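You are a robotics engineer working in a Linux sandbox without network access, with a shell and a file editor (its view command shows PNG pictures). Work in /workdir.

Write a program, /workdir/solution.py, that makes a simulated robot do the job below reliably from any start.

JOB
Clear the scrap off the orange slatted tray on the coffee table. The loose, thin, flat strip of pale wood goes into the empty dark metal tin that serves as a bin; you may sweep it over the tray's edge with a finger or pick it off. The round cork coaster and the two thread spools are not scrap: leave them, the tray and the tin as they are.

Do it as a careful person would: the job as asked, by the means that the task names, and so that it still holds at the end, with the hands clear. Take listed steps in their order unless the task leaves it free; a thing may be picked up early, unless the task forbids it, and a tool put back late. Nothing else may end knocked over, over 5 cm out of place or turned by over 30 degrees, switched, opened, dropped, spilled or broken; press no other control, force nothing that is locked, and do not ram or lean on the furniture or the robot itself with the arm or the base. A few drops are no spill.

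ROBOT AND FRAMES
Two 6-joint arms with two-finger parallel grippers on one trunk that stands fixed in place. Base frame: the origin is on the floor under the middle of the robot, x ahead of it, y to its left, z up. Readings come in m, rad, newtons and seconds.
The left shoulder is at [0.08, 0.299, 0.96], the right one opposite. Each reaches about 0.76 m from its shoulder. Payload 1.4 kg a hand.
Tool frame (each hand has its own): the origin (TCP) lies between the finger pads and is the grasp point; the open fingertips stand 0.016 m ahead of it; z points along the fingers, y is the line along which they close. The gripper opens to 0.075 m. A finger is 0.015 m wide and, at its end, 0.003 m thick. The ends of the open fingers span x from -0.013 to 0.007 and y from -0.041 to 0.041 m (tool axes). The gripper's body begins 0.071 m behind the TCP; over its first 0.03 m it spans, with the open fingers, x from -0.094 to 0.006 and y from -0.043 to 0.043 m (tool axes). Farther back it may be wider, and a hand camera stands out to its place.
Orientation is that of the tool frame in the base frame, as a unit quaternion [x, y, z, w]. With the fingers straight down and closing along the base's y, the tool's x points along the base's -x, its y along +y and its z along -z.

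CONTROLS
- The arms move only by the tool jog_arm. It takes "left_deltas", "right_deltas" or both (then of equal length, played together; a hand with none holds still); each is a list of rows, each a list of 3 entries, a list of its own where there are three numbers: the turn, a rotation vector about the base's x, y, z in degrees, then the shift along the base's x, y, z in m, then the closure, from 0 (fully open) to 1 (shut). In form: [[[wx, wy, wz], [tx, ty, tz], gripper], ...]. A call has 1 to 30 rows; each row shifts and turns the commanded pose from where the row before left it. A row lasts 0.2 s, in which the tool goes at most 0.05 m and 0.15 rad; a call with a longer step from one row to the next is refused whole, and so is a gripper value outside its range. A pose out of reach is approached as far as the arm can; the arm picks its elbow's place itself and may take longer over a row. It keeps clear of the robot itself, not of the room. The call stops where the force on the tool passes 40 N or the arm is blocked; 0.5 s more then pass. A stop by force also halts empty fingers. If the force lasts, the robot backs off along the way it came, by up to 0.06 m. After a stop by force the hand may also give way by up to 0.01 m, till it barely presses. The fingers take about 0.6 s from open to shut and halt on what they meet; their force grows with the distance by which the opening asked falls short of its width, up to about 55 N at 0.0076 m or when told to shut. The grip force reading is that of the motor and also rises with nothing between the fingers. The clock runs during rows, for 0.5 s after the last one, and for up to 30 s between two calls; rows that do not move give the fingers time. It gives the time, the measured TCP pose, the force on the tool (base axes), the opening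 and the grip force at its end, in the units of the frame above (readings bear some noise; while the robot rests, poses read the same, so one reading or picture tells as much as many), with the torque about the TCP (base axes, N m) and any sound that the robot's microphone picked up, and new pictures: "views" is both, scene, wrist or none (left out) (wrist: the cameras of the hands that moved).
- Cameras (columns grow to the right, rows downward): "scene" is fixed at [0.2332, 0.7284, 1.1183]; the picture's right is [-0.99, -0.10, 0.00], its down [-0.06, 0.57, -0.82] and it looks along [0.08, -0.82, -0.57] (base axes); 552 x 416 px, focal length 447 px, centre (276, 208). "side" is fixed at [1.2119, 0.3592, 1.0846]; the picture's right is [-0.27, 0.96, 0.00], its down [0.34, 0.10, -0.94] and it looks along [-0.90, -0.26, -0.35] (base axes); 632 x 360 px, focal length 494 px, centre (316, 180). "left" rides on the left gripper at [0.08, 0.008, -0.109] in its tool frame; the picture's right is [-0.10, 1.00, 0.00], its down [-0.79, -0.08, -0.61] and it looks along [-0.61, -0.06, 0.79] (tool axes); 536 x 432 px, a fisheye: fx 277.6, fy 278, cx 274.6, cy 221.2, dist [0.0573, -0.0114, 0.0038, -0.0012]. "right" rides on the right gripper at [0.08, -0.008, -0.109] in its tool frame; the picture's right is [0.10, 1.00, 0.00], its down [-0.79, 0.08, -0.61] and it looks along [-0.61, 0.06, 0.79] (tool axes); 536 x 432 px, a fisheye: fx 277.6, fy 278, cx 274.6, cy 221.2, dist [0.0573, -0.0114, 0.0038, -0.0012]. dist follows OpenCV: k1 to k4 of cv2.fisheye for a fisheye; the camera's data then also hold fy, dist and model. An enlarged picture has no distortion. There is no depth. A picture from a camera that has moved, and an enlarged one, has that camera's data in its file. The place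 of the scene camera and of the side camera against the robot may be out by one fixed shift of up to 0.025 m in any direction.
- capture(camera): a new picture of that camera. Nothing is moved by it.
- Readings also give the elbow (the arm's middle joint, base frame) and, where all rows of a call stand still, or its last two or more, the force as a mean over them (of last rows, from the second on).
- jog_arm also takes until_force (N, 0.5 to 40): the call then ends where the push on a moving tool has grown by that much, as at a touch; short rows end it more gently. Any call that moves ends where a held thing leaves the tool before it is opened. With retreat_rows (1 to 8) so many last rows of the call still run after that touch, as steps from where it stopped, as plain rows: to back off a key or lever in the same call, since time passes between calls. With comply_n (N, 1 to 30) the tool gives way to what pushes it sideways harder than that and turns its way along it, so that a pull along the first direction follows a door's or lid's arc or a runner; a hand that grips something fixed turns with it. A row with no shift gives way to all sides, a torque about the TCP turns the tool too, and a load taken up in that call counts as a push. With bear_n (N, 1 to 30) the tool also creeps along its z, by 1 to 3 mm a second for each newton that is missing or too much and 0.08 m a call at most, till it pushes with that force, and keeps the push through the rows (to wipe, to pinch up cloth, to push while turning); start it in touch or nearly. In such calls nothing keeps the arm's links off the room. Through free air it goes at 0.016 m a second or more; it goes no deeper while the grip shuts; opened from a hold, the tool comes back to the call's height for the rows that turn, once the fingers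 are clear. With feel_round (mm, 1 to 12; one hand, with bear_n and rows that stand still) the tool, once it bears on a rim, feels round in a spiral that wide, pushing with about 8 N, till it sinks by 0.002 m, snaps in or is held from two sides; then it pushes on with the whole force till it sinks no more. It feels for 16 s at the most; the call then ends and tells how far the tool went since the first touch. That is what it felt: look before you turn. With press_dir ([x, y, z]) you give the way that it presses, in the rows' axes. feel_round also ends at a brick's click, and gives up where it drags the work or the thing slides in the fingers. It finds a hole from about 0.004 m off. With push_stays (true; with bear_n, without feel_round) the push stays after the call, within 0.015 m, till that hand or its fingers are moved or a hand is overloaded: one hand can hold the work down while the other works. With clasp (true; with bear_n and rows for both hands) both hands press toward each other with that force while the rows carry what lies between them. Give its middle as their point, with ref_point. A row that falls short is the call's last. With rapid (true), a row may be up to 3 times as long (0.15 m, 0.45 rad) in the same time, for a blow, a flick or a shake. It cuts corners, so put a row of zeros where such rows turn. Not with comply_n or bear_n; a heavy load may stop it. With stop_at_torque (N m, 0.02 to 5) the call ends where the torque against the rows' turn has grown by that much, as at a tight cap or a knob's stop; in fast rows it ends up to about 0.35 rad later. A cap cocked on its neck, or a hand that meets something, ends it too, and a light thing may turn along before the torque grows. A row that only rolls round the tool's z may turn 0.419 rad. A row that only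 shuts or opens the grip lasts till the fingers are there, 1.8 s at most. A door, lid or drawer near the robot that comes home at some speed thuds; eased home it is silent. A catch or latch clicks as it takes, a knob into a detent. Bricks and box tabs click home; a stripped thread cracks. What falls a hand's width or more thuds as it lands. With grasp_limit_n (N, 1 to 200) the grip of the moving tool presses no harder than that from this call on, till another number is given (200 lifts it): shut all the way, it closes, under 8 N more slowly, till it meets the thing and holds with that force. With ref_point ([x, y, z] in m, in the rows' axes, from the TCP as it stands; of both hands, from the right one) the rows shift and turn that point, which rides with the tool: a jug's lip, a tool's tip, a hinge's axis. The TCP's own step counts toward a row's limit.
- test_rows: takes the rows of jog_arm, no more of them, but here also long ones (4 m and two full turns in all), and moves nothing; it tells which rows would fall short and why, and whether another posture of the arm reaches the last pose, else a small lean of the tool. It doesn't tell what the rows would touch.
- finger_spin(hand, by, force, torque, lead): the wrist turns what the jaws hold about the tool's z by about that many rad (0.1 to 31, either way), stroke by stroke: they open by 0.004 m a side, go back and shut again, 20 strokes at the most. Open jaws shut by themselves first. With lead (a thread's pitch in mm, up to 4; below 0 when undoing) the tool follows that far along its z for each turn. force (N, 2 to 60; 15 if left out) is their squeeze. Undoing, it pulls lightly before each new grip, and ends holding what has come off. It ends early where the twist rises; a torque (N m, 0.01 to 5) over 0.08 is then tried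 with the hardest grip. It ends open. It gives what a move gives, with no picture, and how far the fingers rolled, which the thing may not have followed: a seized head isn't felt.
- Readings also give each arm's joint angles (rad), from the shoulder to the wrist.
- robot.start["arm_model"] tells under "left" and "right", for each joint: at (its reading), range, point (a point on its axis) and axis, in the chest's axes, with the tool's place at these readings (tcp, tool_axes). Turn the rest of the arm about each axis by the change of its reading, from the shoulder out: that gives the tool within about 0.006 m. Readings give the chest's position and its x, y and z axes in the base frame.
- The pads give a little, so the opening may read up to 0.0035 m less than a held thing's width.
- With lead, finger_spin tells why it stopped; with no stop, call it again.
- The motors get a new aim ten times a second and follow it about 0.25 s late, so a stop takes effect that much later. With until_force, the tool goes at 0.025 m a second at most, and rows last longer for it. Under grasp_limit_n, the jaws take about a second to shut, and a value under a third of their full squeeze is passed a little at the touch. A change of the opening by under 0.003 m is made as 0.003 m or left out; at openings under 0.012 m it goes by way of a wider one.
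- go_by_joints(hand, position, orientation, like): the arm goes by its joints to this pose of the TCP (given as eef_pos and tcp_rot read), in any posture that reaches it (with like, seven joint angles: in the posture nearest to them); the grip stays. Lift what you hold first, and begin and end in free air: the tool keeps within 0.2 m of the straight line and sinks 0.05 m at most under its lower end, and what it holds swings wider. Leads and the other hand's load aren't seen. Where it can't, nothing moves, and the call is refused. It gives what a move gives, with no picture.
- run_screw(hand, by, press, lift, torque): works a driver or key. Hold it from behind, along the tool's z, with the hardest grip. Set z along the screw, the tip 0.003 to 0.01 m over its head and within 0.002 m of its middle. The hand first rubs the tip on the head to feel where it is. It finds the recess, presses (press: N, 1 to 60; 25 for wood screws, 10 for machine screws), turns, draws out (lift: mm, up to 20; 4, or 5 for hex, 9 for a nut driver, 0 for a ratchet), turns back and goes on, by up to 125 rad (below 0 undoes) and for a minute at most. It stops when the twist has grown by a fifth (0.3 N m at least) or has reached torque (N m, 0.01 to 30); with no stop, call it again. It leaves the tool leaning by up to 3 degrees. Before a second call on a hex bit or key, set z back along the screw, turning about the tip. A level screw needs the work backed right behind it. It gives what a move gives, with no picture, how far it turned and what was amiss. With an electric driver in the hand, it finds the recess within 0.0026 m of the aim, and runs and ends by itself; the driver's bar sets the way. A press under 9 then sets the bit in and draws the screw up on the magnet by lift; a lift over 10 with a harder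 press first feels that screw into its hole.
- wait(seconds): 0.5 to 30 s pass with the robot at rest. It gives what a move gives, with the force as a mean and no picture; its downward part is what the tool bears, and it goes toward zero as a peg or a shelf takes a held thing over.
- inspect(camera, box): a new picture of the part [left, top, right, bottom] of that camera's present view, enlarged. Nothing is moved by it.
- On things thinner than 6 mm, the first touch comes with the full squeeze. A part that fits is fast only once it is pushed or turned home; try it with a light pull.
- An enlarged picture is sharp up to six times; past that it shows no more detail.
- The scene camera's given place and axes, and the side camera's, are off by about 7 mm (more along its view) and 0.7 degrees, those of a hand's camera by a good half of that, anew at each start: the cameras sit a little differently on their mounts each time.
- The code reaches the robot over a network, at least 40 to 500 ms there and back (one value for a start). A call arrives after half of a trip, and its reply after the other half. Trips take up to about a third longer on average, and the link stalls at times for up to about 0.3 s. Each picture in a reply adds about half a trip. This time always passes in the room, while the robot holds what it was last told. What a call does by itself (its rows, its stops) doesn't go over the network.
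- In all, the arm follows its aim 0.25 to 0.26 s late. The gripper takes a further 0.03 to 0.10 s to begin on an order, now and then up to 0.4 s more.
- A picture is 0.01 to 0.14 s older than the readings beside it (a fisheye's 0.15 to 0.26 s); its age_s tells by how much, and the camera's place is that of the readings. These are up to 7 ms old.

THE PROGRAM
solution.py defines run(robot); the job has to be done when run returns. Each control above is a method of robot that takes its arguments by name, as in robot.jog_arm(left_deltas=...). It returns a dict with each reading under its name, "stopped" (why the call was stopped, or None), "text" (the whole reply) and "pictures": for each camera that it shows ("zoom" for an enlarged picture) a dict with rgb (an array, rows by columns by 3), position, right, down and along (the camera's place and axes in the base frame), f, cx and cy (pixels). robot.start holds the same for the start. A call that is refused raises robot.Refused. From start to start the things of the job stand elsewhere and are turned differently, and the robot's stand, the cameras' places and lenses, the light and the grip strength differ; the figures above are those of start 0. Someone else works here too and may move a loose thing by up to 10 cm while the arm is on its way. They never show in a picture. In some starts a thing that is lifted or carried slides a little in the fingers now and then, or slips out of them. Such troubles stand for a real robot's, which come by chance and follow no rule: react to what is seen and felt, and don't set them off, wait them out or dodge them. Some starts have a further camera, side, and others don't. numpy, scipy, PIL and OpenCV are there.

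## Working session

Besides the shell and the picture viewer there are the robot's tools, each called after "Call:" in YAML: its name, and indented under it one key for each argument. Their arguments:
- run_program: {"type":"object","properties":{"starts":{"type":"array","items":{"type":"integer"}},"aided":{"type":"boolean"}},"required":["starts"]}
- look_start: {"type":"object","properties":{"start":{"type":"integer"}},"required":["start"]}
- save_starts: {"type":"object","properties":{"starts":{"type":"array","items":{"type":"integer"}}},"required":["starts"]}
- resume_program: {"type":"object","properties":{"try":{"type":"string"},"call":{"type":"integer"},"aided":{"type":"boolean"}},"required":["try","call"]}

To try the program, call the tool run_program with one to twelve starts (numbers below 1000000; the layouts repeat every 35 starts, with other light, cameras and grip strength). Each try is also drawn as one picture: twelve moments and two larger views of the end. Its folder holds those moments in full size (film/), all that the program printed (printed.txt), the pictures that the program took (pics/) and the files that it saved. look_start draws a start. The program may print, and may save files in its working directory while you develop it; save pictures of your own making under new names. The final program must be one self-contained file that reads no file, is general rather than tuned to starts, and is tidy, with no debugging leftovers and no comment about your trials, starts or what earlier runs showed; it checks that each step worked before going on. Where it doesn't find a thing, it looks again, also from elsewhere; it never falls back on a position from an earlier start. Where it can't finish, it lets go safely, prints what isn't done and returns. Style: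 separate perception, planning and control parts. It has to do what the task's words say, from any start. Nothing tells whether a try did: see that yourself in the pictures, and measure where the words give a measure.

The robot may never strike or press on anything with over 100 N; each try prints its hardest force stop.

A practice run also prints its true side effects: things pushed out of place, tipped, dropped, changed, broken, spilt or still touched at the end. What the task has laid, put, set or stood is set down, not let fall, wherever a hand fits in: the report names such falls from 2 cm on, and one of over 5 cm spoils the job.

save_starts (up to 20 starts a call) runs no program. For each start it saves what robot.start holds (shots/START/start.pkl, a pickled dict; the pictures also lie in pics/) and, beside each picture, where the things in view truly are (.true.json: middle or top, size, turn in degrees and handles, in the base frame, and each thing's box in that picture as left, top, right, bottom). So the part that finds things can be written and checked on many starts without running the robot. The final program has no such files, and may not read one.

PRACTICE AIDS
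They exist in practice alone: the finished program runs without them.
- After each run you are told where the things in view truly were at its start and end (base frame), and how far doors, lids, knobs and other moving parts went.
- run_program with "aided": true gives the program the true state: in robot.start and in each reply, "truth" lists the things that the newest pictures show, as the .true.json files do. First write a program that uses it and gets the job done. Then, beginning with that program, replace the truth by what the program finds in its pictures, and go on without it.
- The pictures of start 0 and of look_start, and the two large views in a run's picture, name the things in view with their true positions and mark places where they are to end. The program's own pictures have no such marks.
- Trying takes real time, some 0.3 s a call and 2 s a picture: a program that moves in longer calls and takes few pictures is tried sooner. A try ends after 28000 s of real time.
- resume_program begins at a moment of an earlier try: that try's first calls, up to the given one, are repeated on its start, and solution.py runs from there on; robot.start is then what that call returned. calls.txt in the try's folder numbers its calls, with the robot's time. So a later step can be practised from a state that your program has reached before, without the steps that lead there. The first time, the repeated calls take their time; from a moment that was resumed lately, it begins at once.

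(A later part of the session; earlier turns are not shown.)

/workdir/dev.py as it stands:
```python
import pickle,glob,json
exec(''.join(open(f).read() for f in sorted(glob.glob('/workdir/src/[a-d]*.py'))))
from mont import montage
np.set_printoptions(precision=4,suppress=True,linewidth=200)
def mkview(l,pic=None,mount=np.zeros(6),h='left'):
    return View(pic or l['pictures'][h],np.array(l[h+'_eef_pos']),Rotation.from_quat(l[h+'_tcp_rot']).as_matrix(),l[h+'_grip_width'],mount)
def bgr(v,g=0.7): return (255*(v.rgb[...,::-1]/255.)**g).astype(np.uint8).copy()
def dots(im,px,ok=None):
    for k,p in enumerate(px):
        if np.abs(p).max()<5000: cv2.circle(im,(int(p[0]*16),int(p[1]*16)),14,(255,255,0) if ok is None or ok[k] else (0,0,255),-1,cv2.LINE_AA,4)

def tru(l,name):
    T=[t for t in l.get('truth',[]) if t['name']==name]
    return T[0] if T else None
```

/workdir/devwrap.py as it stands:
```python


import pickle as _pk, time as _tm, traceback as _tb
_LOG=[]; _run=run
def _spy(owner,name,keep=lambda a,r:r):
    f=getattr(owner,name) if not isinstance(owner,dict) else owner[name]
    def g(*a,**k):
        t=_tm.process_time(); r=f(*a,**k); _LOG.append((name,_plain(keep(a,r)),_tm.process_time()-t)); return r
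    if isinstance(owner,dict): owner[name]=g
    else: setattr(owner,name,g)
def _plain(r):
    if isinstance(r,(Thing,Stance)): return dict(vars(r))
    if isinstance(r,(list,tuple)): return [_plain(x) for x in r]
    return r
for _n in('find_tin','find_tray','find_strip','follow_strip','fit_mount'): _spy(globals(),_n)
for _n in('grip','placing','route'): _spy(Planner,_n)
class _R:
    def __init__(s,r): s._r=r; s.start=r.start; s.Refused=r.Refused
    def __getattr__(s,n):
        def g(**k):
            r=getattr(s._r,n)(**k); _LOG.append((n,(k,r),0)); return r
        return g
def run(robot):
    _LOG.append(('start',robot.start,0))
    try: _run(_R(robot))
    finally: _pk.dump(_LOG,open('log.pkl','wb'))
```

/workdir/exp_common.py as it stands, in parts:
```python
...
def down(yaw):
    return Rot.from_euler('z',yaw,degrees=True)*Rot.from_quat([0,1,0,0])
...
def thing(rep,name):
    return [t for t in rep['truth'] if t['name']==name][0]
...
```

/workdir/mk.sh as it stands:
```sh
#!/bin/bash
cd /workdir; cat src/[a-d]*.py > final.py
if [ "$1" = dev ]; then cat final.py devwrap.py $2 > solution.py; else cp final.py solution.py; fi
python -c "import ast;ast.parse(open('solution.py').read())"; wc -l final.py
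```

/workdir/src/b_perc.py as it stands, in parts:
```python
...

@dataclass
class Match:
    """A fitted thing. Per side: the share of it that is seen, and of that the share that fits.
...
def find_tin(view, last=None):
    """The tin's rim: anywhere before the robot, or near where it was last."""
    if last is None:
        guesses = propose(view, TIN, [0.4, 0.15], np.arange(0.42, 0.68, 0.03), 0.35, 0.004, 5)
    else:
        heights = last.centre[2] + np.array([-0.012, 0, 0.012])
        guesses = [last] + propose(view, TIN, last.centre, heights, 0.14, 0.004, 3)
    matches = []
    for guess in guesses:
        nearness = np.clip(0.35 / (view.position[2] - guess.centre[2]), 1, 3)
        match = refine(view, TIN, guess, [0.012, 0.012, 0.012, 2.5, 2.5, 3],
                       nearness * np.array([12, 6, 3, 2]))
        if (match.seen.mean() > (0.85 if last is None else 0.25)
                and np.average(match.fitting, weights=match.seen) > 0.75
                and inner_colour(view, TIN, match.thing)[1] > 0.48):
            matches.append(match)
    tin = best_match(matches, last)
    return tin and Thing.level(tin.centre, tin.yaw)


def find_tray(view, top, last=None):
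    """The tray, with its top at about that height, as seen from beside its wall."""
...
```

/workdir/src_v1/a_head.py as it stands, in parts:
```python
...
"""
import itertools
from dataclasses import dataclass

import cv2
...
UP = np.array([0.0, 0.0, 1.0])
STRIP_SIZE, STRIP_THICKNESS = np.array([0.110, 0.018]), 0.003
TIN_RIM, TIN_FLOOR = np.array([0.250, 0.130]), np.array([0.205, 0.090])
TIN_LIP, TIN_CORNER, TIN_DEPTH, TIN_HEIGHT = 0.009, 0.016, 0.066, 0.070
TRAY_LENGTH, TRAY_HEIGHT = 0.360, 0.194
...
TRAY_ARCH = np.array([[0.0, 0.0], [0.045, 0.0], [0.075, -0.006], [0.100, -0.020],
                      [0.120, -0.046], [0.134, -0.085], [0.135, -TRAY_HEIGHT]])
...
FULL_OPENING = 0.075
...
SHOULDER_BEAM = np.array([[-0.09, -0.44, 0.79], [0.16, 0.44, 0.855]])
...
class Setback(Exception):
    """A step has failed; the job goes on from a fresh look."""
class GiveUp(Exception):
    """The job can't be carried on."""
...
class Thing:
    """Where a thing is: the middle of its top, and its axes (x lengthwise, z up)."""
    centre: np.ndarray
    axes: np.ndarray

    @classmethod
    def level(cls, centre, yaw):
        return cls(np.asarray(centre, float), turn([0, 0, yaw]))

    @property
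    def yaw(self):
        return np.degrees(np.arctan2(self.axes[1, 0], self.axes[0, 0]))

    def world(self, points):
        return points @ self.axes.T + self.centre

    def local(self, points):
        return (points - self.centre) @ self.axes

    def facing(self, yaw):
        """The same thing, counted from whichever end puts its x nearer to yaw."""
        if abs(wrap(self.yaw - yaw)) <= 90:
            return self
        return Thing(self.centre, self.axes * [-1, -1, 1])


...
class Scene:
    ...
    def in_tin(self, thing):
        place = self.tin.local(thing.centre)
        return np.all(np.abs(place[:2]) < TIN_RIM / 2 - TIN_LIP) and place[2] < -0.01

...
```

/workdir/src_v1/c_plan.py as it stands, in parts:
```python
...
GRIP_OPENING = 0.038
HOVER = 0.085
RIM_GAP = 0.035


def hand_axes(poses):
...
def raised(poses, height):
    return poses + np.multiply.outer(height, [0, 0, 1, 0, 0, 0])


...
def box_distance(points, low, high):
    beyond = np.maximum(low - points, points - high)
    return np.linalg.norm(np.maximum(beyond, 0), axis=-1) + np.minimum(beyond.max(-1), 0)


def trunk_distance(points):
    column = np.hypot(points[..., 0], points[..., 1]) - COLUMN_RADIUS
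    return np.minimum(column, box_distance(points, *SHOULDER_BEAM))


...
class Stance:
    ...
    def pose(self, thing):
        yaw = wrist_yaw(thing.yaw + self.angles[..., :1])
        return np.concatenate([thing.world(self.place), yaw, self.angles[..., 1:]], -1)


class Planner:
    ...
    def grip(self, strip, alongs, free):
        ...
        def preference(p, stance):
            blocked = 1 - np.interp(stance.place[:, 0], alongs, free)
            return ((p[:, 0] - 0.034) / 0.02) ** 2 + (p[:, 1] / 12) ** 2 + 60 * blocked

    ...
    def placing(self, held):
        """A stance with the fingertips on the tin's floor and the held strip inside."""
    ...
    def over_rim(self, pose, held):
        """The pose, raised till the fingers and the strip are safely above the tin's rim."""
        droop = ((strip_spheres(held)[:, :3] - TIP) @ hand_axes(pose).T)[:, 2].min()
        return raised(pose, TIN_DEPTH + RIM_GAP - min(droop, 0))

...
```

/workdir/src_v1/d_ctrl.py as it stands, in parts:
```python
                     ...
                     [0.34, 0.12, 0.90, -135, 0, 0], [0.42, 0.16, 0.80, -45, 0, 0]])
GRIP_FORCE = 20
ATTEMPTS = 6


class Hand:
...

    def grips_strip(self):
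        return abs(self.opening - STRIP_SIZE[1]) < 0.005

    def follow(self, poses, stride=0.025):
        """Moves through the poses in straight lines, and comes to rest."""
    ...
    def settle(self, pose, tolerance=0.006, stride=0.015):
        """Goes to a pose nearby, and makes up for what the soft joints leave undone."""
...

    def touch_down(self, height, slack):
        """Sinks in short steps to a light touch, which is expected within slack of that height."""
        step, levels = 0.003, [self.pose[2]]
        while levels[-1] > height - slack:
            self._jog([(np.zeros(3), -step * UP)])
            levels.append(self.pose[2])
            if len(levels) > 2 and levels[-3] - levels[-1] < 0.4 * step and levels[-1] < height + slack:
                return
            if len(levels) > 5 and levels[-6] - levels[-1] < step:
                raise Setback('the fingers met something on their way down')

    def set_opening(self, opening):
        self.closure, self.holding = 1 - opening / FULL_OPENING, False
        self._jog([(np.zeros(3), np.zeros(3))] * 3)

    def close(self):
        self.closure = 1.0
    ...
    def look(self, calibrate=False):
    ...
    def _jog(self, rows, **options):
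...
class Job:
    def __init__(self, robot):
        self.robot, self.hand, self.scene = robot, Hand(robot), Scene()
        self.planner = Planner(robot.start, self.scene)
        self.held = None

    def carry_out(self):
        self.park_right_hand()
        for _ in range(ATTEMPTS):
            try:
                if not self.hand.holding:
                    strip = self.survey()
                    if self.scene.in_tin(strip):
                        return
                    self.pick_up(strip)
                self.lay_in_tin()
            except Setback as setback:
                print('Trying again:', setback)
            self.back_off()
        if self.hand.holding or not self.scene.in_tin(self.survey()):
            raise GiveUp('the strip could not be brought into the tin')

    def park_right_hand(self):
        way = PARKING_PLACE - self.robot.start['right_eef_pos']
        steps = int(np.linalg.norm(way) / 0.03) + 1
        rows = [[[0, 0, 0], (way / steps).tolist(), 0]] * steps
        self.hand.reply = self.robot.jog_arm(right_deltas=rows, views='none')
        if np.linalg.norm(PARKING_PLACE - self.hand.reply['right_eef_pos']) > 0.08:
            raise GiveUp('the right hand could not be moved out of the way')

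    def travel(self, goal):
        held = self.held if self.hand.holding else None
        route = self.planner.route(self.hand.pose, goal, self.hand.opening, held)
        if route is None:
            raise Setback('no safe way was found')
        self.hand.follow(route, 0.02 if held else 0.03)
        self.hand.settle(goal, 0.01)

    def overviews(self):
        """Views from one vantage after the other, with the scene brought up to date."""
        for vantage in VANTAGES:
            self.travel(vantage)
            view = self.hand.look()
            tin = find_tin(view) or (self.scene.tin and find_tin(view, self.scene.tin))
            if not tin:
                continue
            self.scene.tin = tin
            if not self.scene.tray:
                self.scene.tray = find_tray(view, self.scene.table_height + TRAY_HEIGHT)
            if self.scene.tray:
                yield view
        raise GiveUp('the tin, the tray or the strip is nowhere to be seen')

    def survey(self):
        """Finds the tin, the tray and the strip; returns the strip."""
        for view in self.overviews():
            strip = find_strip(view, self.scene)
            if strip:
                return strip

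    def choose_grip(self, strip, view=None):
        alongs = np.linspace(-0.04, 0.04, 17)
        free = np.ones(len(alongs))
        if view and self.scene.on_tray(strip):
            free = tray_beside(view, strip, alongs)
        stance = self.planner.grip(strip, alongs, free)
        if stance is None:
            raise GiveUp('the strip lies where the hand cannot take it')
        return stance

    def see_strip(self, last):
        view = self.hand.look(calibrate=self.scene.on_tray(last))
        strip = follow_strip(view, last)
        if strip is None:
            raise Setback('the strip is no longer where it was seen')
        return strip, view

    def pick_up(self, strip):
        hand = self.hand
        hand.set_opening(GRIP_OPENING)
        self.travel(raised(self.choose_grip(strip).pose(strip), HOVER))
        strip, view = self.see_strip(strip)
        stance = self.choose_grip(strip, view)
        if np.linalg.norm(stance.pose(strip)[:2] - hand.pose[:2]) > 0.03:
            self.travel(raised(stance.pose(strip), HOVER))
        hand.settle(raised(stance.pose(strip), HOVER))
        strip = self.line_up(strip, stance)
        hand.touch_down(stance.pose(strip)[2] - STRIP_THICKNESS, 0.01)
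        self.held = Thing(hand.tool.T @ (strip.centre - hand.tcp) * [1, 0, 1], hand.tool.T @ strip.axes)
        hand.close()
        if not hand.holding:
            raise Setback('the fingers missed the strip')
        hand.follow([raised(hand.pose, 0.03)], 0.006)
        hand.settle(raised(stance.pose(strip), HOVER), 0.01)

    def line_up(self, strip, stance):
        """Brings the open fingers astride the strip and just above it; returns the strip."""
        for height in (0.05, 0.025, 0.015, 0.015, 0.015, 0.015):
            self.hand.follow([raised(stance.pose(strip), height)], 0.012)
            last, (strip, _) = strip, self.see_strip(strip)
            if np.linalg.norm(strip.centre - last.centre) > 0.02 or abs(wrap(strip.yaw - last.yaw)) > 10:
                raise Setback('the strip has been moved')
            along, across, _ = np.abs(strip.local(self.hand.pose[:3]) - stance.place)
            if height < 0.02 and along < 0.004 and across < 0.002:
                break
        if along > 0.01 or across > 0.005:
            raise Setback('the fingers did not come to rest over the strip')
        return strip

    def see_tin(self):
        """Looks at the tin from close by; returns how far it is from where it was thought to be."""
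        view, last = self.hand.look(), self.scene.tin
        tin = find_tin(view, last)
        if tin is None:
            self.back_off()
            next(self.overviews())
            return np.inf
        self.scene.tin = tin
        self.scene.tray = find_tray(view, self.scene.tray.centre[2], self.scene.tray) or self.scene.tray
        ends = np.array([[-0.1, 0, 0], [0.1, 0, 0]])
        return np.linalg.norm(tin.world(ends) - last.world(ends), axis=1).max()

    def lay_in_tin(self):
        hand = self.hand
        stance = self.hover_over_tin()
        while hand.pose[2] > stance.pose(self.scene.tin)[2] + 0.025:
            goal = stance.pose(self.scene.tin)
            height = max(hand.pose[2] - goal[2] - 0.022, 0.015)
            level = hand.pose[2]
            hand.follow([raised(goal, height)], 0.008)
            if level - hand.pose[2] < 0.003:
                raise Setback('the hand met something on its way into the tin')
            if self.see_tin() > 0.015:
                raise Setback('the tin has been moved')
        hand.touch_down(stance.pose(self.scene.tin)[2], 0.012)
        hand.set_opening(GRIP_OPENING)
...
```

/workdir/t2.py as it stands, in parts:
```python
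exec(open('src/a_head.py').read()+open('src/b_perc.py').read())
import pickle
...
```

```bash
cd /workdir && python - <<'EOF'
def edit(p,pairs):
    s=open(p).read()
    for a,b in pairs:
        assert s.count(a)==1,(a,s.count(a)); s=s.replace(a,b)
    open(p,'w').write(s)
edit('src/b_perc.py',[("""        if (match.seen.mean() > (0.85 if last is None else 0.25)
                and np.average(match.fitting, weights=match.seen) > 0.75
""","""        if (match.seen.mean() > least_seen
                and np.average(match.fitting, weights=match.seen) > least_fitting
"""),("""0.35, 0.004, 5)
""","""0.35, 0.004, 5)
        least_seen, least_fitting = 0.85, 0.75
"""),("""0.14, 0.004, 3)
""","""0.14, 0.004, 3)
        least_seen, least_fitting = 0.25, 0.86
""")])
edit('src/c_plan.py',[("    return np.minimum(column, box_distance(points, *SHOULDER_BEAM))","    return np.minimum(column, box_distance(points, *SHOULDER_BEAM) - BEAM_MARGIN)"),
("RIM_GAP = 0.035\n","RIM_GAP = 0.035\nBEAM_MARGIN = 0.018\n"),
("((p[:, 0] - 0.034) / 0.02) ** 2","((p[:, 0] - 0.03) / 0.02) ** 2")])
s=open('src/d_ctrl.py').read()
def between(a,b,new):
    global s
    i=s.index(a); j=s.index(b,i) if b else len(s); s=s[:i]+new+s[j:]
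between('    def touch_down','    def set_opening','''    def touch_down(self, height, slack):
        """Sinks in short steps to a light touch, which is expected within slack of that height.

        The joints stick at first, so the hand has to stand still for longer before it has moved.
        """
        step, levels, firm = 0.003, [self.pose[2]], abs(self.lift) + 7
        while levels[-1] > height - slack:
            self._jog([(np.zeros(3), -step * UP)])
            levels.append(self.pose[2])
            patience = 1 if self.lift > firm else 3 if levels[0] - levels[-1] > step else 8
            if len(levels) > patience and levels[-1 - patience] - levels[-1] < step / 2:
                if levels[-1] > height + slack:
                    raise Setback('the fingers met something on their way down')
                return

''')
s=s.replace('''    def grips_strip(self):''','''    @property
    def lift(self):
        """The upward force on the hand, friction included."""
        return self.reply['left_wrist_force'][2]

    def grips_strip(self):''')
s=s.replace("        self.held = None\n","        self.held = self.taken_at = None\n")
between('    def carry_out','    def park_right_hand','''    def carry_out(self):
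        self.park_right_hand()
        for _ in range(ATTEMPTS):
            try:
                self.back_off()
                if not self.hand.holding:
                    strip = self.survey()
                    if self.scene.in_tin(strip):
                        return
                    self.pick_up(strip)
                self.lay_in_tin()
            except Setback as setback:
                print('Trying again:', setback)
        raise GiveUp('too many attempts have failed')

''')
s=s.replace('''            if not self.scene.tray:
                self.scene.tray = find_tray(view, self.scene.table_height + TRAY_HEIGHT)
''','''            top = self.scene.table_height + TRAY_HEIGHT
            self.scene.tray = find_tray(view, top) or self.scene.tray
''')
s=s.replace("np.linspace(-0.04, 0.04, 17)","np.linspace(-0.032, 0.032, 17)")
s=s.replace('''        hand.touch_down(stance.pose(strip)[2] - STRIP_THICKNESS, 0.01)
''','''        hand.touch_down(stance.pose(strip)[2] - 0.006, 0.013)
        self.taken_at = hand.pose
''')
between('    def line_up',None,'''    def line_up(self, strip, stance):
        """Brings the open fingers astride the strip and just above it; returns the strip.

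        The hand only ever sinks here, since the joints stick whenever they reverse.
        """
        hand = self.hand
        for height in (0.05, 0.03, 0.018, 0.018, 0.018, 0.018):
            goal = raised(stance.pose(strip), height)
            goal[2] = min(goal[2], hand.pose[2] - 0.002)
            hand.follow([goal], 0.012)
            last, (strip, _) = strip, self.see_strip(strip)
            if displacement(strip, last, STRIP_SIZE[0]) > 0.025:
                raise Setback('the strip has been moved')
            along, across, above = strip.local(hand.pose[:3]) - stance.place
            if above < 0.004 or above < 0.024 and abs(along) < 0.005 and abs(across) < 0.0025:
                break
        if abs(along) > 0.01 or abs(across) > 0.006:
            raise Setback('the fingers did not come to rest over the strip')
        return strip

    def see_tin(self):
        """Looks at the tin from close by; returns how far it is from where it was thought to be."""
        last = self.scene.tin
        tin = find_tin(self.hand.look(), last)
        if tin is None:
            self.back_off()
            next(self.overviews())
            raise Setback('the tin was not where it had been seen')
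        self.scene.tin = tin
        return displacement(tin, last, TIN_FLOOR[0])

    def lay_in_tin(self):
        hand, scene = self.hand, self.scene
        stance = self.hover_over_tin()
        for height in (TIN_DEPTH + 0.012, TIN_DEPTH - 0.012):
            hand.sink_to(raised(stance.pose(scene.tin), height))
            if self.see_tin() > 0.018:
                raise Setback('the tin has been moved')
        hand.sink_to(raised(stance.pose(scene.tin), 0.018))
        hand.touch_down(stance.pose(scene.tin)[2], 0.018)
        hand.set_opening(GRIP_OPENING)

    def hover_over_tin(self):
        """Brings the strip over the tin's opening; returns the stance for laying it down."""
        for _ in range(5):
            stance = self.planner.placing(self.held)
            if stance is None:
                raise GiveUp('the tin stands where the hand cannot reach into it')
            self.travel(self.planner.over_rim(stance.pose(self.scene.tin), self.held))
            if self.see_tin() < 0.015:
                self.hand.settle(self.planner.over_rim(stance.pose(self.scene.tin), self.held))
                return stance
        raise Setback('the tin could not be made out from above')

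    def back_off(self):
        """Rises straight up till the fingers are clear of the things below them."""
        hand, tin, tray = self.hand, self.scene.tin, self.scene.tray
        if tin is None or tray is None:
            return
        if not hand.holding:
            hand.set_opening(GRIP_OPENING)
        _, aside, above = tray.local(hand.pose[:3])
        over_tray = above > -0.04 and abs(aside) < TRAY_ARCH[4, 0]
        safe = tray.centre[2] + HOVER if over_tray else tin.centre[2] + RIM_GAP + 0.015
        if hand.pose[2] < safe - 0.02:
            hand.follow([raised(hand.pose, safe - hand.pose[2] + 0.01)], 0.012)
        if not hand.holding:
            hand.set_opening(FULL_OPENING)

    def let_go(self):
        """Lays a strip that is still held back where it was taken, and gets the hand clear."""
        hand = self.hand
        with suppress(Setback, self.robot.Refused):
            if hand.holding:
                self.back_off()
                self.travel(raised(self.taken_at, HOVER))
                hand.sink_to(raised(self.taken_at, 0.018))
                hand.touch_down(self.taken_at[2], 0.018)
        with suppress(Setback, self.robot.Refused):
            hand.set_opening(GRIP_OPENING)
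            self.back_off()


def run(robot):
    job = Job(robot)
    try:
        job.carry_out()
    except (GiveUp, robot.Refused) as reason:
        job.let_go()
        print('Not done: the strip is not known to lie in the tin;', reason)
    else:
        print('Done: the strip lies in the tin.')
''')
s=s.replace('''    def touch_down''','''    def sink_to(self, pose):
        """Goes down to a pose in slow stretches, and makes sure that nothing is in the way."""
        stalls = 0
        while self.pose[2] > pose[2] + 0.005:
            level = self.pose[2]
            self.follow([raised(pose, max(level - pose[2] - 0.025, 0))], 0.008)
            stalls = stalls + 1 if level - self.pose[2] < 0.002 else 0
            if stalls > 2 or self.lift > BLOCKED_FORCE:
                raise Setback('the hand met something on its way down')

    def touch_down''',1)
s=s.replace("GRIP_FORCE = 20\nATTEMPTS = 6","GRIP_FORCE = 20\nBLOCKED_FORCE = 15\nATTEMPTS = 8")
s=s.replace('''        self.hand.reply = self.robot.jog_arm(right''','''        self.hand.reply = self.robot.jog_arm(right''')
open('src/d_ctrl.py','w').write(s)
edit('src/a_head.py',[("import itertools\n","import itertools\nfrom contextlib import suppress\n"),
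('''@dataclass
class Scene:''','''def displacement(thing, other, length):
    """How far the ends of a thing of that length lie from the other's, seen from above."""
    ends = np.array([[-length / 2, 0, 0], [length / 2, 0, 0]])
    return np.linalg.norm((thing.world(ends) - other.world(ends))[:, :2], axis=1).max()


@dataclass
class Scene:''')])
EOF
cat t8.py; python t8.py 2>&1 | cut -c1-220
```

```text
from dev import *
import geo,time,sys
np.set_printoptions(precision=3)
for s in ([int(a) for a in sys.argv[1].split(',')] if len(sys.argv)>1 else range(35)):
    st=geo.load(s); T={t['name']:t for t in geo.truth(s)}
    tr=T['slatted sofa arm tray']; tn=T['loaf tin']
    sc=Scene(Thing.level(np.array(tn['centre'])+[0,0,.035],tn['yaw']),Thing.level(np.array(tr['centre'])+[0,0,.097],0))
    P=Planner(st,sc); strip=Thing.level(sc.tray.centre+[-.012,.033,.0025],86); t0=time.time()
    al=np.linspace(-.04,.04,17); g=P.grip(strip,al,np.where(al>.02,1,.7)); gp=g.pose(strip)
    tool=hand_axes(gp); tcp=gp[:3]-tool@TIP-[0,0,.006]
    held=Thing(tool.T@(strip.centre-tcp),tool.T@strip.axes); t1=time.time()
    p=P.placing(held); t2=time.time()
    print(s,'tray',sc.tray.centre[:2],'tin',sc.tin.centre[:2],tn['yaw'],'| grip',g.place[0].round(3),gp[3:5].round(),P.assess(raised(gp,np.array([0,HOVER])),GRIP_OPENING,None,True)[0],end=' ')
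    if p is None: print('NO PLACING'); continue
    pp=p.pose(sc.tin); hv=P.over_rim(pp,held); a=P.assess(np.linspace(pp,hv,8),GRIP_OPENING,held,True)
    r=P.route(raised(gp,HOVER),hv,.018,held); t3=time.time()
    print('| place',p.place[:2],pp[3:].round(),'sp %.3f cl %.3f hv %.3f'%(a[0].min(),a[1].min(),hv[2]),end=' ')
    if r is None: print('NO ROUTE'); continue
    c=np.array([raised(gp,HOVER)]+r); a=P.assess(np.linspace(c[:-1],c[1:],20),.018,held)
    print('| route sp %.3f cl %.3f'%(a[0].min(),a[1].min()),'t %.1f %.1f %.1f'%(t1-t0,t2-t1,t3-t2))
0 tray [ 0.4  -0.09] tin [0.289 0.2  ] -70.0 | grip 0.03 [-94.   0.] [0.041 0.038] | place [-0.051  0.001] [-71.   2.   0.] sp 0.120 cl 0.014 hv 0.585 | route sp 0.038 cl 0.034 t 0.5 1.0 0.7
1 tray [ 0.35 -0.14] tin [0.366 0.144] 94.0 | grip 0.031 [-94.   2.] [0.038 0.035] | place [ 0.05  -0.001] [-86.   1.   0.] sp 0.119 cl 0.014 hv 0.585 | route sp 0.035 cl 0.035 t 0.5 0.9 0.7
2 tray [ 0.45 -0.19] tin [0.494 0.076] -154.0 | grip 0.04 [-94.  31.] [0.033 0.031] | place [0.041 0.005] [29. 16. -3.] sp 0.041 cl 0.011 hv 0.603 | route sp 0.031 cl 0.038 t 0.5 0.9 0.7
3 tray [ 0.35 -0.14] tin [0.221 0.095] 3.0 | grip 0.031 [-94.   2.] [0.038 0.035] | place [-0.034  0.001] [3. 0. 0.] sp 0.122 cl 0.014 hv 0.585 | route sp 0.035 cl 0.018 t 0.4 0.8 0.7
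4 tray [ 0.4  -0.14] tin [0.349 0.155] -52.0 | grip 0.036 [-94.   9.] [0.037 0.034] | place [-0.051  0.001] [-53.   3.   0.] sp 0.123 cl 0.014 hv 0.589 | route sp 0.034 cl 0.037 t 0.5 0.9 0.6
5 tray [ 0.4  -0.14] tin [0.29  0.147] -112.0 | grip 0.036 [-94.   9.] [0.037 0.034] | place [-0.05   0.001] [-113.    3.    0.] sp 0.124 cl 0.014 hv 0.589 | route sp 0.034 cl 0.037 t 0.4 0.8 0.7
6 tray [ 0.35 -0.14] tin [0.293 0.147] 150.0 | grip 0.031 [-94.   2.] [0.038 0.035] | place [ 0.052 -0.001] [-31.   2.   1.] sp 0.123 cl 0.014 hv 0.585 | route sp 0.035 cl 0.035 t 0.4 0.9 0.7
7 tray [ 0.35 -0.14] tin [0.306 0.105] 179.0 | grip 0.031 [-94.   2.] [0.038 0.035] | place [ 0.052 -0.001] [-2.  2.  1.] sp 0.123 cl 0.014 hv 0.585 | route sp 0.035 cl 0.035 t 0.4 0.9 0.7
8 tray [ 0.35 -0.14] tin [0.458 0.132] 8.0 | grip 0.031 [-94.   2.] [0.038 0.035] | place [-0.052  0.001] [7. 1. 0.] sp 0.060 cl 0.014 hv 0.585 | route sp 0.035 cl 0.035 t 0.4 0.8 0.7
9 tray [ 0.35 -0.14] tin [0.273 0.164] -31.0 | grip 0.031 [-94.   2.] [0.038 0.035] | place [-0.05   0.001] [-32.   1.   0.] sp 0.121 cl 0.014 hv 0.585 | route sp 0.035 cl 0.035 t 0.5 0.9 0.7
10 tray [ 0.45 -0.19] tin [0.533 0.067] -180.0 | grip 0.04 [-94.  31.] [0.033 0.031] | place [0.05  0.007] [ 7. 20. -6.] sp 0.048 cl 0.010 hv 0.597 | route sp 0.031 cl 0.038 t 0.5 0.9 0.7
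11 tray [ 0.4  -0.09] tin [0.458 0.198] -112.0 | grip 0.03 [-94.   0.] [0.041 0.038] | place [-0.051  0.001] [-113.    1.    0.] sp 0.062 cl 0.014 hv 0.585 | route sp 0.038 cl 0.034 t 0.5 0.9 0.7
12 tray [ 0.4  -0.14] tin [0.327 0.146] -2.0 | grip 0.036 [-94.   9.] [0.037 0.034] | place [-0.05   0.001] [-3.  2.  0.] sp 0.123 cl 0.014 hv 0.590 | route sp 0.034 cl 0.037 t 0.4 0.8 0.7
13 tray [ 0.45 -0.09] tin [0.424 0.196] 133.0 | grip 0.036 [-94.  10.] [0.037 0.034] | place [ 0.051 -0.001] [-48.   3.   0.] sp 0.111 cl 0.014 hv 0.590 | route sp 0.034 cl 0.037 t 0.4 0.8 0.7
14 tray [ 0.35 -0.14] tin [0.241 0.123] 10.0 | grip 0.031 [-94.   2.] [0.038 0.035] | place [-0.045  0.001] [10.  1.  0.] sp 0.121 cl 0.014 hv 0.585 | route sp 0.035 cl 0.024 t 0.4 0.8 0.6
15 tray [ 0.4  -0.14] tin [0.26 0.17] 174.0 | grip 0.036 [-94.   9.] [0.037 0.034] | place [0.048 0.001] [-6.  2. -0.] sp 0.119 cl 0.014 hv 0.590 | route sp 0.034 cl 0.032 t 0.4 0.9 0.7
16 tray [ 0.45 -0.19] tin [0.537 0.062] -19.0 | grip 0.04 [-94.  31.] [0.033 0.031] | place [-0.043  0.002] [-31.  18.   4.] sp 0.031 cl 0.011 hv 0.600 | route sp 0.031 cl 0.038 t 0.5 0.9 0.7
17 tray [ 0.45 -0.14] tin [0.488 0.193] 2.0 | grip 0.04 [-94.  20.] [0.036 0.033] | place [-0.048  0.002] [1. 6. 1.] sp 0.070 cl 0.013 hv 0.602 | route sp 0.033 cl 0.038 t 0.5 0.9 0.7
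18 tray [ 0.4  -0.14] tin [0.369 0.131] -18.0 | grip 0.036 [-94.   9.] [0.037 0.034] | place [-0.05   0.001] [-19.   2.   0.] sp 0.119 cl 0.014 hv 0.590 | route sp 0.034 cl 0.037 t 0.4 0.9 0.7
19 tray [ 0.35 -0.14] tin [0.271 0.146] -155.0 | grip 0.031 [-94.   1.] [0.038 0.035] | place [ 0.05  -0.001] [24.  2.  0.] sp 0.122 cl 0.014 hv 0.585 | route sp 0.035 cl 0.035 t 0.4 0.9 0.7
20 tray [ 0.35 -0.14] tin [0.379 0.144] 175.0 | grip 0.031 [-94.   1.] [0.038 0.035] | place [ 0.052 -0.001] [-6.  2.  1.] sp 0.119 cl 0.014 hv 0.585 | route sp 0.035 cl 0.035 t 0.5 0.9 0.7
21 tray [ 0.45 -0.14] tin [0.347 0.162] 42.0 | grip 0.04 [-94.  20.] [0.036 0.033] | place [-0.049  0.   ] [41.  7.  0.] sp 0.125 cl 0.013 hv 0.600 | route sp 0.033 cl 0.038 t 0.5 0.9 0.7
22 tray [ 0.4  -0.14] tin [0.333 0.15 ] -8.0 | grip 0.036 [-94.   9.] [0.037 0.034] | place [-0.05   0.001] [-9.  2.  0.] sp 0.123 cl 0.014 hv 0.590 | route sp 0.034 cl 0.037 t 0.5 0.9 0.7
23 tray [ 0.4  -0.14] tin [0.328 0.14 ] -31.0 | grip 0.036 [-94.   9.] [0.037 0.034] | place [-0.051  0.001] [-32.   3.   0.] sp 0.124 cl 0.014 hv 0.589 | route sp 0.034 cl 0.037 t 0.4 0.9 0.7
24 tray [ 0.4  -0.09] tin [0.374 0.193] 30.0 | grip 0.03 [-94.   0.] [0.041 0.038] | place [-0.052  0.001] [29.  2.  1.] sp 0.121 cl 0.014 hv 0.585 | route sp 0.038 cl 0.034 t 0.4 0.9 0.7
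25 tray [ 0.45 -0.19] tin [0.409 0.114] 180.0 | grip 0.04 [-94.  31.] [0.033 0.031] | place [ 0.04 -0.  ] [ 0. 10.  0.] sp 0.114 cl 0.012 hv 0.613 | route sp 0.031 cl 0.038 t 0.5 0.9 0.7
26 tray [ 0.4  -0.09] tin [0.406 0.15 ] -8.0 | grip 0.03 [-94.   0.] [0.041 0.038] | place [-0.051  0.001] [-9.  2.  0.] sp 0.109 cl 0.014 hv 0.585 | route sp 0.038 cl 0.034 t 0.5 0.9 0.7
27 tray [ 0.4  -0.14] tin [0.45  0.153] -14.0 | grip 0.036 [-94.   9.] [0.037 0.034] | place [-0.05   0.001] [-15.   2.   0.] sp 0.078 cl 0.014 hv 0.590 | route sp 0.034 cl 0.037 t 0.4 0.9 0.7
28 tray [ 0.35 -0.14] tin [0.272 0.149] -123.0 | grip 0.031 [-94.   1.] [0.038 0.035] | place [-0.052  0.001] [-124.    2.    0.] sp 0.092 cl 0.013 hv 0.585 | route sp 0.035 cl 0.035 t 0.5 0.9 0.7
29 tray [ 0.4  -0.14] tin [0.517 0.132] -2.0 | grip 0.036 [-94.   9.] [0.037 0.034] | place [-0.053 -0.002] [ 0.  6. -1.] sp 0.033 cl 0.013 hv 0.585 | route sp 0.034 cl 0.037 t 0.5 0.9 0.7
30 tray [ 0.35 -0.14] tin [0.445 0.108] -5.0 | grip 0.031 [-94.   1.] [0.038 0.035] | place [-0.05   0.001] [-6.  1.  1.] sp 0.061 cl 0.014 hv 0.585 | route sp 0.035 cl 0.035 t 0.5 0.9 0.7
31 tray [ 0.4  -0.14] tin [0.329 0.151] 110.0 | grip 0.036 [-94.   9.] [0.037 0.034] | place [ 0.051 -0.001] [-71.   3.   0.] sp 0.124 cl 0.014 hv 0.589 | route sp 0.034 cl 0.037 t 0.4 0.9 0.7
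32 tray [ 0.35 -0.14] tin [0.324 0.144] 168.0 | grip 0.031 [-94.   2.] [0.038 0.035] | place [ 0.052 -0.001] [-13.   2.   1.] sp 0.124 cl 0.014 hv 0.585 | route sp 0.035 cl 0.035 t 0.5 0.9 0.7
Traceback (most recent call last):
  File "/workdir/t8.py", line 6, in <module>
    tr=T['slatted sofa arm tray']; tn=T['loaf tin']
       ~^^^^^^^^^^^^^^^^^^^^^^^^^
KeyError: 'slatted sofa arm tray'
```

```bash
cd /workdir && ./mk.sh dev
```

```text
1069 final.py
```

Call:
run_program:
  starts: [2,3,16,14,17,25]
  aided: true

```text
start 2: the program ran to its end; ended at 86 s after 57 calls; force stops 0; side effects: none; picture: runs/008_start2/film.png
truly, at the start (base frame, m): plant label middle [0.438, -0.157, 0.675], turned 86.0 degrees; loaf tin middle [0.494, 0.076, 0.515], turned -154.0 degrees; thread spool middle [0.37, -0.21, 0.696], turned 90.0 degrees; thread spool middle [0.532, -0.2, 0.703], turned 90.0 degrees; cork coaster middle [0.495, -0.192, 0.677], turned 90.0 degrees; slatted sofa arm tray middle [0.45, -0.19, 0.577], turned -180.0 degrees
truly, at the end (base frame, m): plant label middle [0.488, 0.067, 0.485], turned -158.0 degrees; loaf tin middle [0.496, 0.072, 0.515], turned -153.0 degrees; thread spool middle [0.371, -0.211, 0.696], turned 90.0 degrees; cork coaster middle [0.496, -0.193, 0.677], turned 90.0 degrees; thread spool middle [0.532, -0.2, 0.703], turned 90.0 degrees; slatted sofa arm tray middle [0.451, -0.191, 0.577], turned 180.0 degrees
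Done: the strip lies in the tin.

start 3: the program ran to its end; ended at 92 s after 54 calls; force stops 0; side effects: none; picture: runs/008_start3/film.png
truly, at the start (base frame, m): plant label middle [0.338, -0.107, 0.675], turned 86.0 degrees; loaf tin middle [0.221, 0.095, 0.515], turned 3.0 degrees; thread spool middle [0.432, -0.15, 0.703], turned 90.0 degrees; cork coaster middle [0.395, -0.142, 0.677], turned 90.0 degrees; thread spool middle [0.27, -0.16, 0.696], turned 90.0 degrees; slatted sofa arm tray middle [0.35, -0.14, 0.577], turned -180.0 degrees; coffee table middle [0.35, -0.055, 0.242], turned 87.0 degrees
truly, at the end (base frame, m): plant label middle [0.223, 0.097, 0.485], turned -176.0 degrees; loaf tin middle [0.22, 0.091, 0.515], turned 5.0 degrees; thread spool middle [0.27, -0.16, 0.696], turned 90.0 degrees; thread spool middle [0.432, -0.15, 0.703], turned 90.0 degrees; cork coaster middle [0.395, -0.143, 0.677], turned 90.0 degrees; slatted sofa arm tray middle [0.35, -0.14, 0.577], turned 180.0 degrees
Done: the strip lies in the tin.

start 16: the program ran to its end; ended at 83 s after 53 calls; force stops 0; side effects: none; picture: runs/008_start16/film.png
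truly, at the start (base frame, m): plant label middle [0.438, -0.157, 0.675], turned 86.0 degrees; loaf tin middle [0.537, 0.062, 0.515], turned -19.0 degrees; thread spool middle [0.37, -0.21, 0.696], turned 90.0 degrees; cork coaster middle [0.495, -0.192, 0.677], turned 90.0 degrees; thread spool middle [0.532, -0.2, 0.703], turned 90.0 degrees; slatted sofa arm tray middle [0.45, -0.19, 0.577], turned -180.0 degrees
truly, at the end (base frame, m): plant label middle [0.523, 0.062, 0.485], turned 166.0 degrees; loaf tin middle [0.539, 0.063, 0.515], turned -19.0 degrees; thread spool middle [0.37, -0.21, 0.696], turned 90.0 degrees; cork coaster middle [0.495, -0.193, 0.677], turned 90.0 degrees; thread spool middle [0.532, -0.2, 0.703], turned 90.0 degrees; slatted sofa arm tray middle [0.45, -0.19, 0.577], turned 180.0 degrees
Done: the strip lies in the tin.

start 14: the program ran to its end; ended at 100 s after 49 calls; force stops 0; side effects: none; picture: runs/008_start14/film.png
truly, at the start (base frame, m): plant label middle [0.338, -0.107, 0.675], turned 86.0 degrees; loaf tin middle [0.241, 0.123, 0.515], turned 10.0 degrees; thread spool middle [0.432, -0.15, 0.703], turned 90.0 degrees; cork coaster middle [0.395, -0.142, 0.677], turned 90.0 degrees; thread spool middle [0.27, -0.16, 0.696], turned 90.0 degrees; slatted sofa arm tray middle [0.35, -0.14, 0.577], turned -180.0 degrees; coffee table middle [0.35, -0.055, 0.242], turned 87.0 degrees
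truly, at the end (base frame, m): plant label middle [0.228, 0.118, 0.485], turned -171.0 degrees; loaf tin middle [0.24, 0.12, 0.515], turned 10.0 degrees; thread spool middle [0.27, -0.16, 0.696], turned 90.0 degrees; thread spool middle [0.432, -0.15, 0.703], turned 90.0 degrees; cork coaster middle [0.395, -0.143, 0.677], turned 90.0 degrees; slatted sofa arm tray middle [0.35, -0.14, 0.577], turned -180.0 degrees
Done: the strip lies in the tin.

start 17: the program ran to its end; ended at 80 s after 52 calls; force stops 0; side effects: none; picture: runs/008_start17/film.png
truly, at the start (base frame, m): plant label middle [0.438, -0.107, 0.675], turned 86.0 degrees; loaf tin middle [0.488, 0.193, 0.515], turned 2.0 degrees; thread spool middle [0.37, -0.16, 0.696], turned 90.0 degrees; cork coaster middle [0.495, -0.142, 0.677], turned 90.0 degrees; thread spool middle [0.532, -0.15, 0.703], turned 90.0 degrees; slatted sofa arm tray middle [0.45, -0.14, 0.577], turned -180.0 degrees; coffee table middle [0.45, -0.055, 0.242], turned 87.0 degrees
truly, at the end (base frame, m): plant label middle [0.473, 0.194, 0.485], turned -179.0 degrees; loaf tin middle [0.489, 0.196, 0.515], turned 1.0 degrees; thread spool middle [0.37, -0.16, 0.696], turned 90.0 degrees; cork coaster middle [0.495, -0.143, 0.677], turned 90.0 degrees; thread spool middle [0.532, -0.15, 0.703], turned 90.0 degrees
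Done: the strip lies in the tin.

start 25: the program ran to its end; ended at 105 s after 55 calls; force stops 0; side effects: none; picture: runs/008_start25/film.png
truly, at the start (base frame, m): plant label middle [0.438, -0.157, 0.675], turned 86.0 degrees; loaf tin middle [0.409, 0.114, 0.515], turned 180.0 degrees; thread spool middle [0.37, -0.21, 0.696], turned 90.0 degrees; cork coaster middle [0.495, -0.192, 0.677], turned 90.0 degrees; thread spool middle [0.532, -0.2, 0.703], turned 90.0 degrees; slatted sofa arm tray middle [0.45, -0.19, 0.577], turned -180.0 degrees; coffee table middle [0.45, -0.105, 0.242], turned 87.0 degrees
truly, at the end (base frame, m): plant label middle [0.395, 0.114, 0.485], turned -174.0 degrees; loaf tin middle [0.409, 0.114, 0.515], turned 180.0 degrees; thread spool middle [0.37, -0.21, 0.696], turned 90.0 degrees; cork coaster middle [0.495, -0.193, 0.677], turned 91.0 degrees; thread spool middle [0.531, -0.2, 0.703], turned 90.0 degrees; slatted sofa arm tray middle [0.45, -0.19, 0.577], turned 180.0 degrees
Not done: the strip is not known to lie in the tin; the strip lies where the hand cannot take it
```

```bash
cd /workdir && python lv.py 008_start25 | cut -c1-170
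```

```text
1 jog 1 [0. 0. 0.] -> [0.377 0.118 0.875 | -0 0 0] w 0.075 F [-0.1, 1.5, -0.2] 
2     route [0.378 0.139 0.883 | -30 0 0] [0.379 0.159 0.892 | -60 0 0] [0.380 0.180 0.900 | -90 0 0]
3 jog 23 [ 3.5 61.9 25.4] -> [0.380 0.179 0.898 | -90 -0 -0] w 0.075 F [4.61, -2.79, 1.09] 
5     find_tin [0.393 0.124 0.55 ] -1.9
6     find_tray [ 0.428 -0.176  0.668] -0.8
7     find_strip [ 0.418 -0.145  0.678] 82.3
8 jog 3 [0. 0. 0.] -> [0.380 0.179 0.898 | -90 -0 -0] w 0.038 F [1.08, -0.7, -0.29] 
9     grip {'place': array([0.032, 0.   , 0.   ]), 'angles': array([180.   ,  26.715,   0.   ])}
10     route [0.394 0.082 0.853 | -92 9 -0] [0.408 -0.016 0.808 | -95 18 -0] [0.422 -0.113 0.763 | -98 27 0]
11 jog 14 [  43.2 -285.3 -136.6] -> [0.425 -0.109 0.769 | -98 27 1] w 0.038 F [-6.7, 6.83, 0.83] 
13     mount [-2.3 -0.7  4.7 -0.4 -0.3  0.2] 0.1
14     follow_strip [ 0.434 -0.154  0.682] 83.1
15     grip {'place': array([0.032, 0.   , 0.   ]), 'angles': array([180.   ,  32.409,   0.   ])}
16 jog 4 [ 12.8 -11.2  -4.1] -> [0.435 -0.125 0.766 | -97 33 -0] w 0.038 F [-8.24, 7.52, 1.05] 
17 jog 5 [  2.7   3.1 -35.7] -> [0.440 -0.126 0.736 | -97 33 1] w 0.038 F [-1.16, 1.01, 2.1] 
19     mount [-0.5  0.6  3.1 -0.2 -0.   0.3] 0.08
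20     follow_strip [ 0.439 -0.152  0.681] 84.1
21 jog 5 [  1.9   5.8 -26.1] -> [0.440 -0.120 0.707 | -96 32 -1] w 0.038 F [-3.23, 2.12, 2.19] 
23     mount [-0.8  1.1  6.1 -0.1 -0.1  0.1] 0.44
24     follow_strip [ 0.44  -0.154  0.676] 83.9
25 jog 4 [  2.7  -2.6 -13. ] -> [0.440 -0.119 0.691 | -95 32 -1] w 0.038 F [-7.2, 5.64, 2.53] 
27     mount [ 0.1  0.7  4.4 -0.1 -0.2  0.1] 0.54
28     follow_strip [ 0.44  -0.154  0.676] 83.9
29 jog 3 [ 3.1 -3.1 -2.1] -> [0.445 -0.124 0.690 | -96 33 0] w 0.038 F [-7.59, 5.53, 2.47] 
31     mount [-0.2  0.8  4.7 -0.  -0.2  0.1] 0.52
32     follow_strip [ 0.44  -0.154  0.676] 84.0
33 jog 1 [ 0.  0. -3.] -> [0.446 -0.125 0.687 | -96 33 0] w 0.038 F [1.2, -1.5, 0.6] 
34 jog 1 [ 0.  0. -3.] -> [0.446 -0.124 0.686 | -96 33 0] w 0.038 F [-3.5, 2.4, 2.2] 
35 jog 1 [ 0.  0. -3.] -> [0.445 -0.124 0.682 | -96 33 0] w 0.038 F [-2.7, 2.2, 2.3] 
36 jog 1 [ 0.  0. -3.] -> [0.445 -0.124 0.678 | -96 33 0] w 0.038 F [-5.1, 3.7, 2.7] 
37 jog 1 [ 0.  0. -3.] -> [0.444 -0.123 0.675 | -96 33 0] w 0.038 F [-6.5, 5.4, 3.5] 
38 jog 1 [ 0.  0. -3.] -> [0.445 -0.124 0.673 | -96 33 0] w 0.038 F [-7.4, 5.9, 2.6] 
39 jog 1 [ 0.  0. -3.] -> [0.445 -0.124 0.672 | -96 33 0] w 0.0382 F [-6.8, 4.8, 3.1] 
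40 jog 1 [ 0.  0. -3.] -> [0.445 -0.125 0.671 | -96 33 0] w 0.0382 F [-10.9, 9.7, 5.6] 
41 jog 1 [ 0.  0. -3.] -> [0.445 -0.124 0.671 | -96 33 -0] w 0.0378 F [-7.6, 6.4, 4.8] 
42 jog 1 [ 0.  0. -3.] -> [0.446 -0.124 0.671 | -96 33 -0] w 0.0378 F [-7.8, 6.7, 6.5] 
43 jog 4 [0. 0. 0.] -> [0.450 -0.133 0.673 | -97 35 2] w 0.0173 F [-1.35, 1.26, 4.19] 
44 jog 8 [ 0.  0. 30.] -> [0.442 -0.120 0.675 | -96 32 -0] w 0.0171 F [4.12, -3.72, -3.31] 
45 jog 8 [ 0.7 -1.8 85.7] -> [0.444 -0.122 0.760 | -96 32 -0] w 0.0171 F [2.57, -1.84, -2.16] 
46     placing {'place': array([-0.044, -0.002, -0.066]), 'angles': array([ 6.273, 12.372, -1.915])}
47     route [0.419 -0.050 0.771 | -67 34 3] [0.383 0.045 0.701 | -30 23 -1] [0.349 0.124 0.611 | 4 12 -2]
48 jog 30 [ -98.9  237.3 -147.3] -> [0.353 0.120 0.623 | 4 13 -1] w 0.0171 F [-0.82, 0.1, 2.0] 
49 jog 3 [ -3.5   3.6 -12. ] -> [0.350 0.124 0.611 | 4 12 -2] w 0.0171 F [-1.56, -0.33, 2.1] 
51     find_tin [0.404 0.117 0.543] -2.1
52 jog 4 [10.7 -7.7 -7.2] -> [0.362 0.116 0.604 | 4 12 -2] w 0.0171 F [-2.02, 0.94, 2.43] 
53 jog 6 [ -1.3   0.6 -25. ] -> [0.360 0.117 0.580 | 4 12 -2] w 0.0171 F [-1.12, 0.67, 2.28] 
54 jog 6 [  0.7  -0.9 -24.5] -> [0.361 0.116 0.555 | 4 12 -2] w 0.0171 F [-0.93, -0.05, 2.55] 
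56     find_tin [0.406 0.115 0.544] -2.5
57 jog 5 [  1.7  -1.3 -23.6] -> [0.362 0.115 0.531 | 4 12 -2] w 0.0171 F [-1.45, 0.65, 2.93] 
59     find_tin [0.407 0.115 0.543] -2.6
60 jog 6 [  1.   -0.3 -25. ] -> [0.362 0.115 0.507 | 4 12 -2] w 0.0171 F [-2.08, 1.14, 4.82] 
61 jog 4 [  0.7   0.  -12.5] -> [0.363 0.114 0.495 | 4 13 -2] w 0.0171 F [-2.1, 1.37, 4.59] 
62 jog 1 [ 0.  0. -3.] -> [0.364 0.114 0.492 | 4 13 -2] w 0.0173 F [-1.0, 2.3, 4.0] 
63 jog 1 [ 0.  0. -3.] -> [0.364 0.115 0.489 | 4 13 -2] w 0.0171 F [-1.9, 0.6, 3.9] 
64 jog 1 [ 0.  0. -3.] -> [0.364 0.114 0.486 | 4 13 -2] w 0.0171 F [-1.7, 0.2, 4.3] 
65 jog 1 [ 0.  0. -3.] -> [0.364 0.114 0.483 | 4 13 -2] w 0.0173 F [-2.1, 1.0, 4.9] 
66 jog 1 [ 0.  0. -3.] -> [0.364 0.114 0.483 | 4 13 -2] w 0.0173 F [-3.2, 1.3, 7.1] 
67 jog 1 [ 0.  0. -3.] -> [0.364 0.115 0.483 | 4 12 -2] w 0.0173 F [-4.2, 2.6, 12.8] 
68 jog 3 [0. 0. 0.] -> [0.366 0.106 0.484 | 4 12 -3] w 0.038 F [-3.21, 0.05, 9.54] 
69 jog 3 [0. 0. 0.] -> [0.366 0.106 0.484 | 4 12 -3] w 0.038 F [-3.13, -0.4, 9.31] 
70 jog 12 [  0.    0.  119.1] -> [0.360 0.115 0.588 | 4 12 -2] w 0.0382 F [2.26, -1.76, -4.47] 
71 jog 3 [0. 0. 0.] -> [0.359 0.115 0.588 | 4 12 -2] w 0.075 F [1.38, -1.27, -2.93] 
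72     route [0.366 0.136 0.692 | -27 8 -2] [0.373 0.158 0.796 | -59 4 -1] [0.380 0.180 0.900 | -90 0 0]
73 jog 26 [ 23.9  64.9 312.5] -> [0.380 0.181 0.898 | -90 0 -1] w 0.075 F [-0.72, 0.53, -2.24] 
75     find_tin [0.39  0.119 0.534] 178.0
76     find_tray [ 0.428 -0.183  0.656] -0.8
77     find_strip [ 0.415 -0.232  0.672] 176.9
78 jog 3 [0. 0. 0.] -> [0.381 0.181 0.901 | -90 0 -1] w 0.0384 F [-0.1, 0.01, -1.72] 
79     grip None
80 jog 3 [0. 0. 0.] -> [0.381 0.181 0.901 | -90 0 -1] w 0.0384 F [-0.47, 0.31, -1.44] 
81 jog 3 [0. 0. 0.] -> [0.381 0.181 0.901 | -90 0 -1] w 0.0384 F [-0.45, 0.39, -1.44] 
82 jog 3 [0. 0. 0.] -> [0.382 0.181 0.901 | -90 0 -1] w 0.075 F [1.51, -0.51, -0.65] 
```

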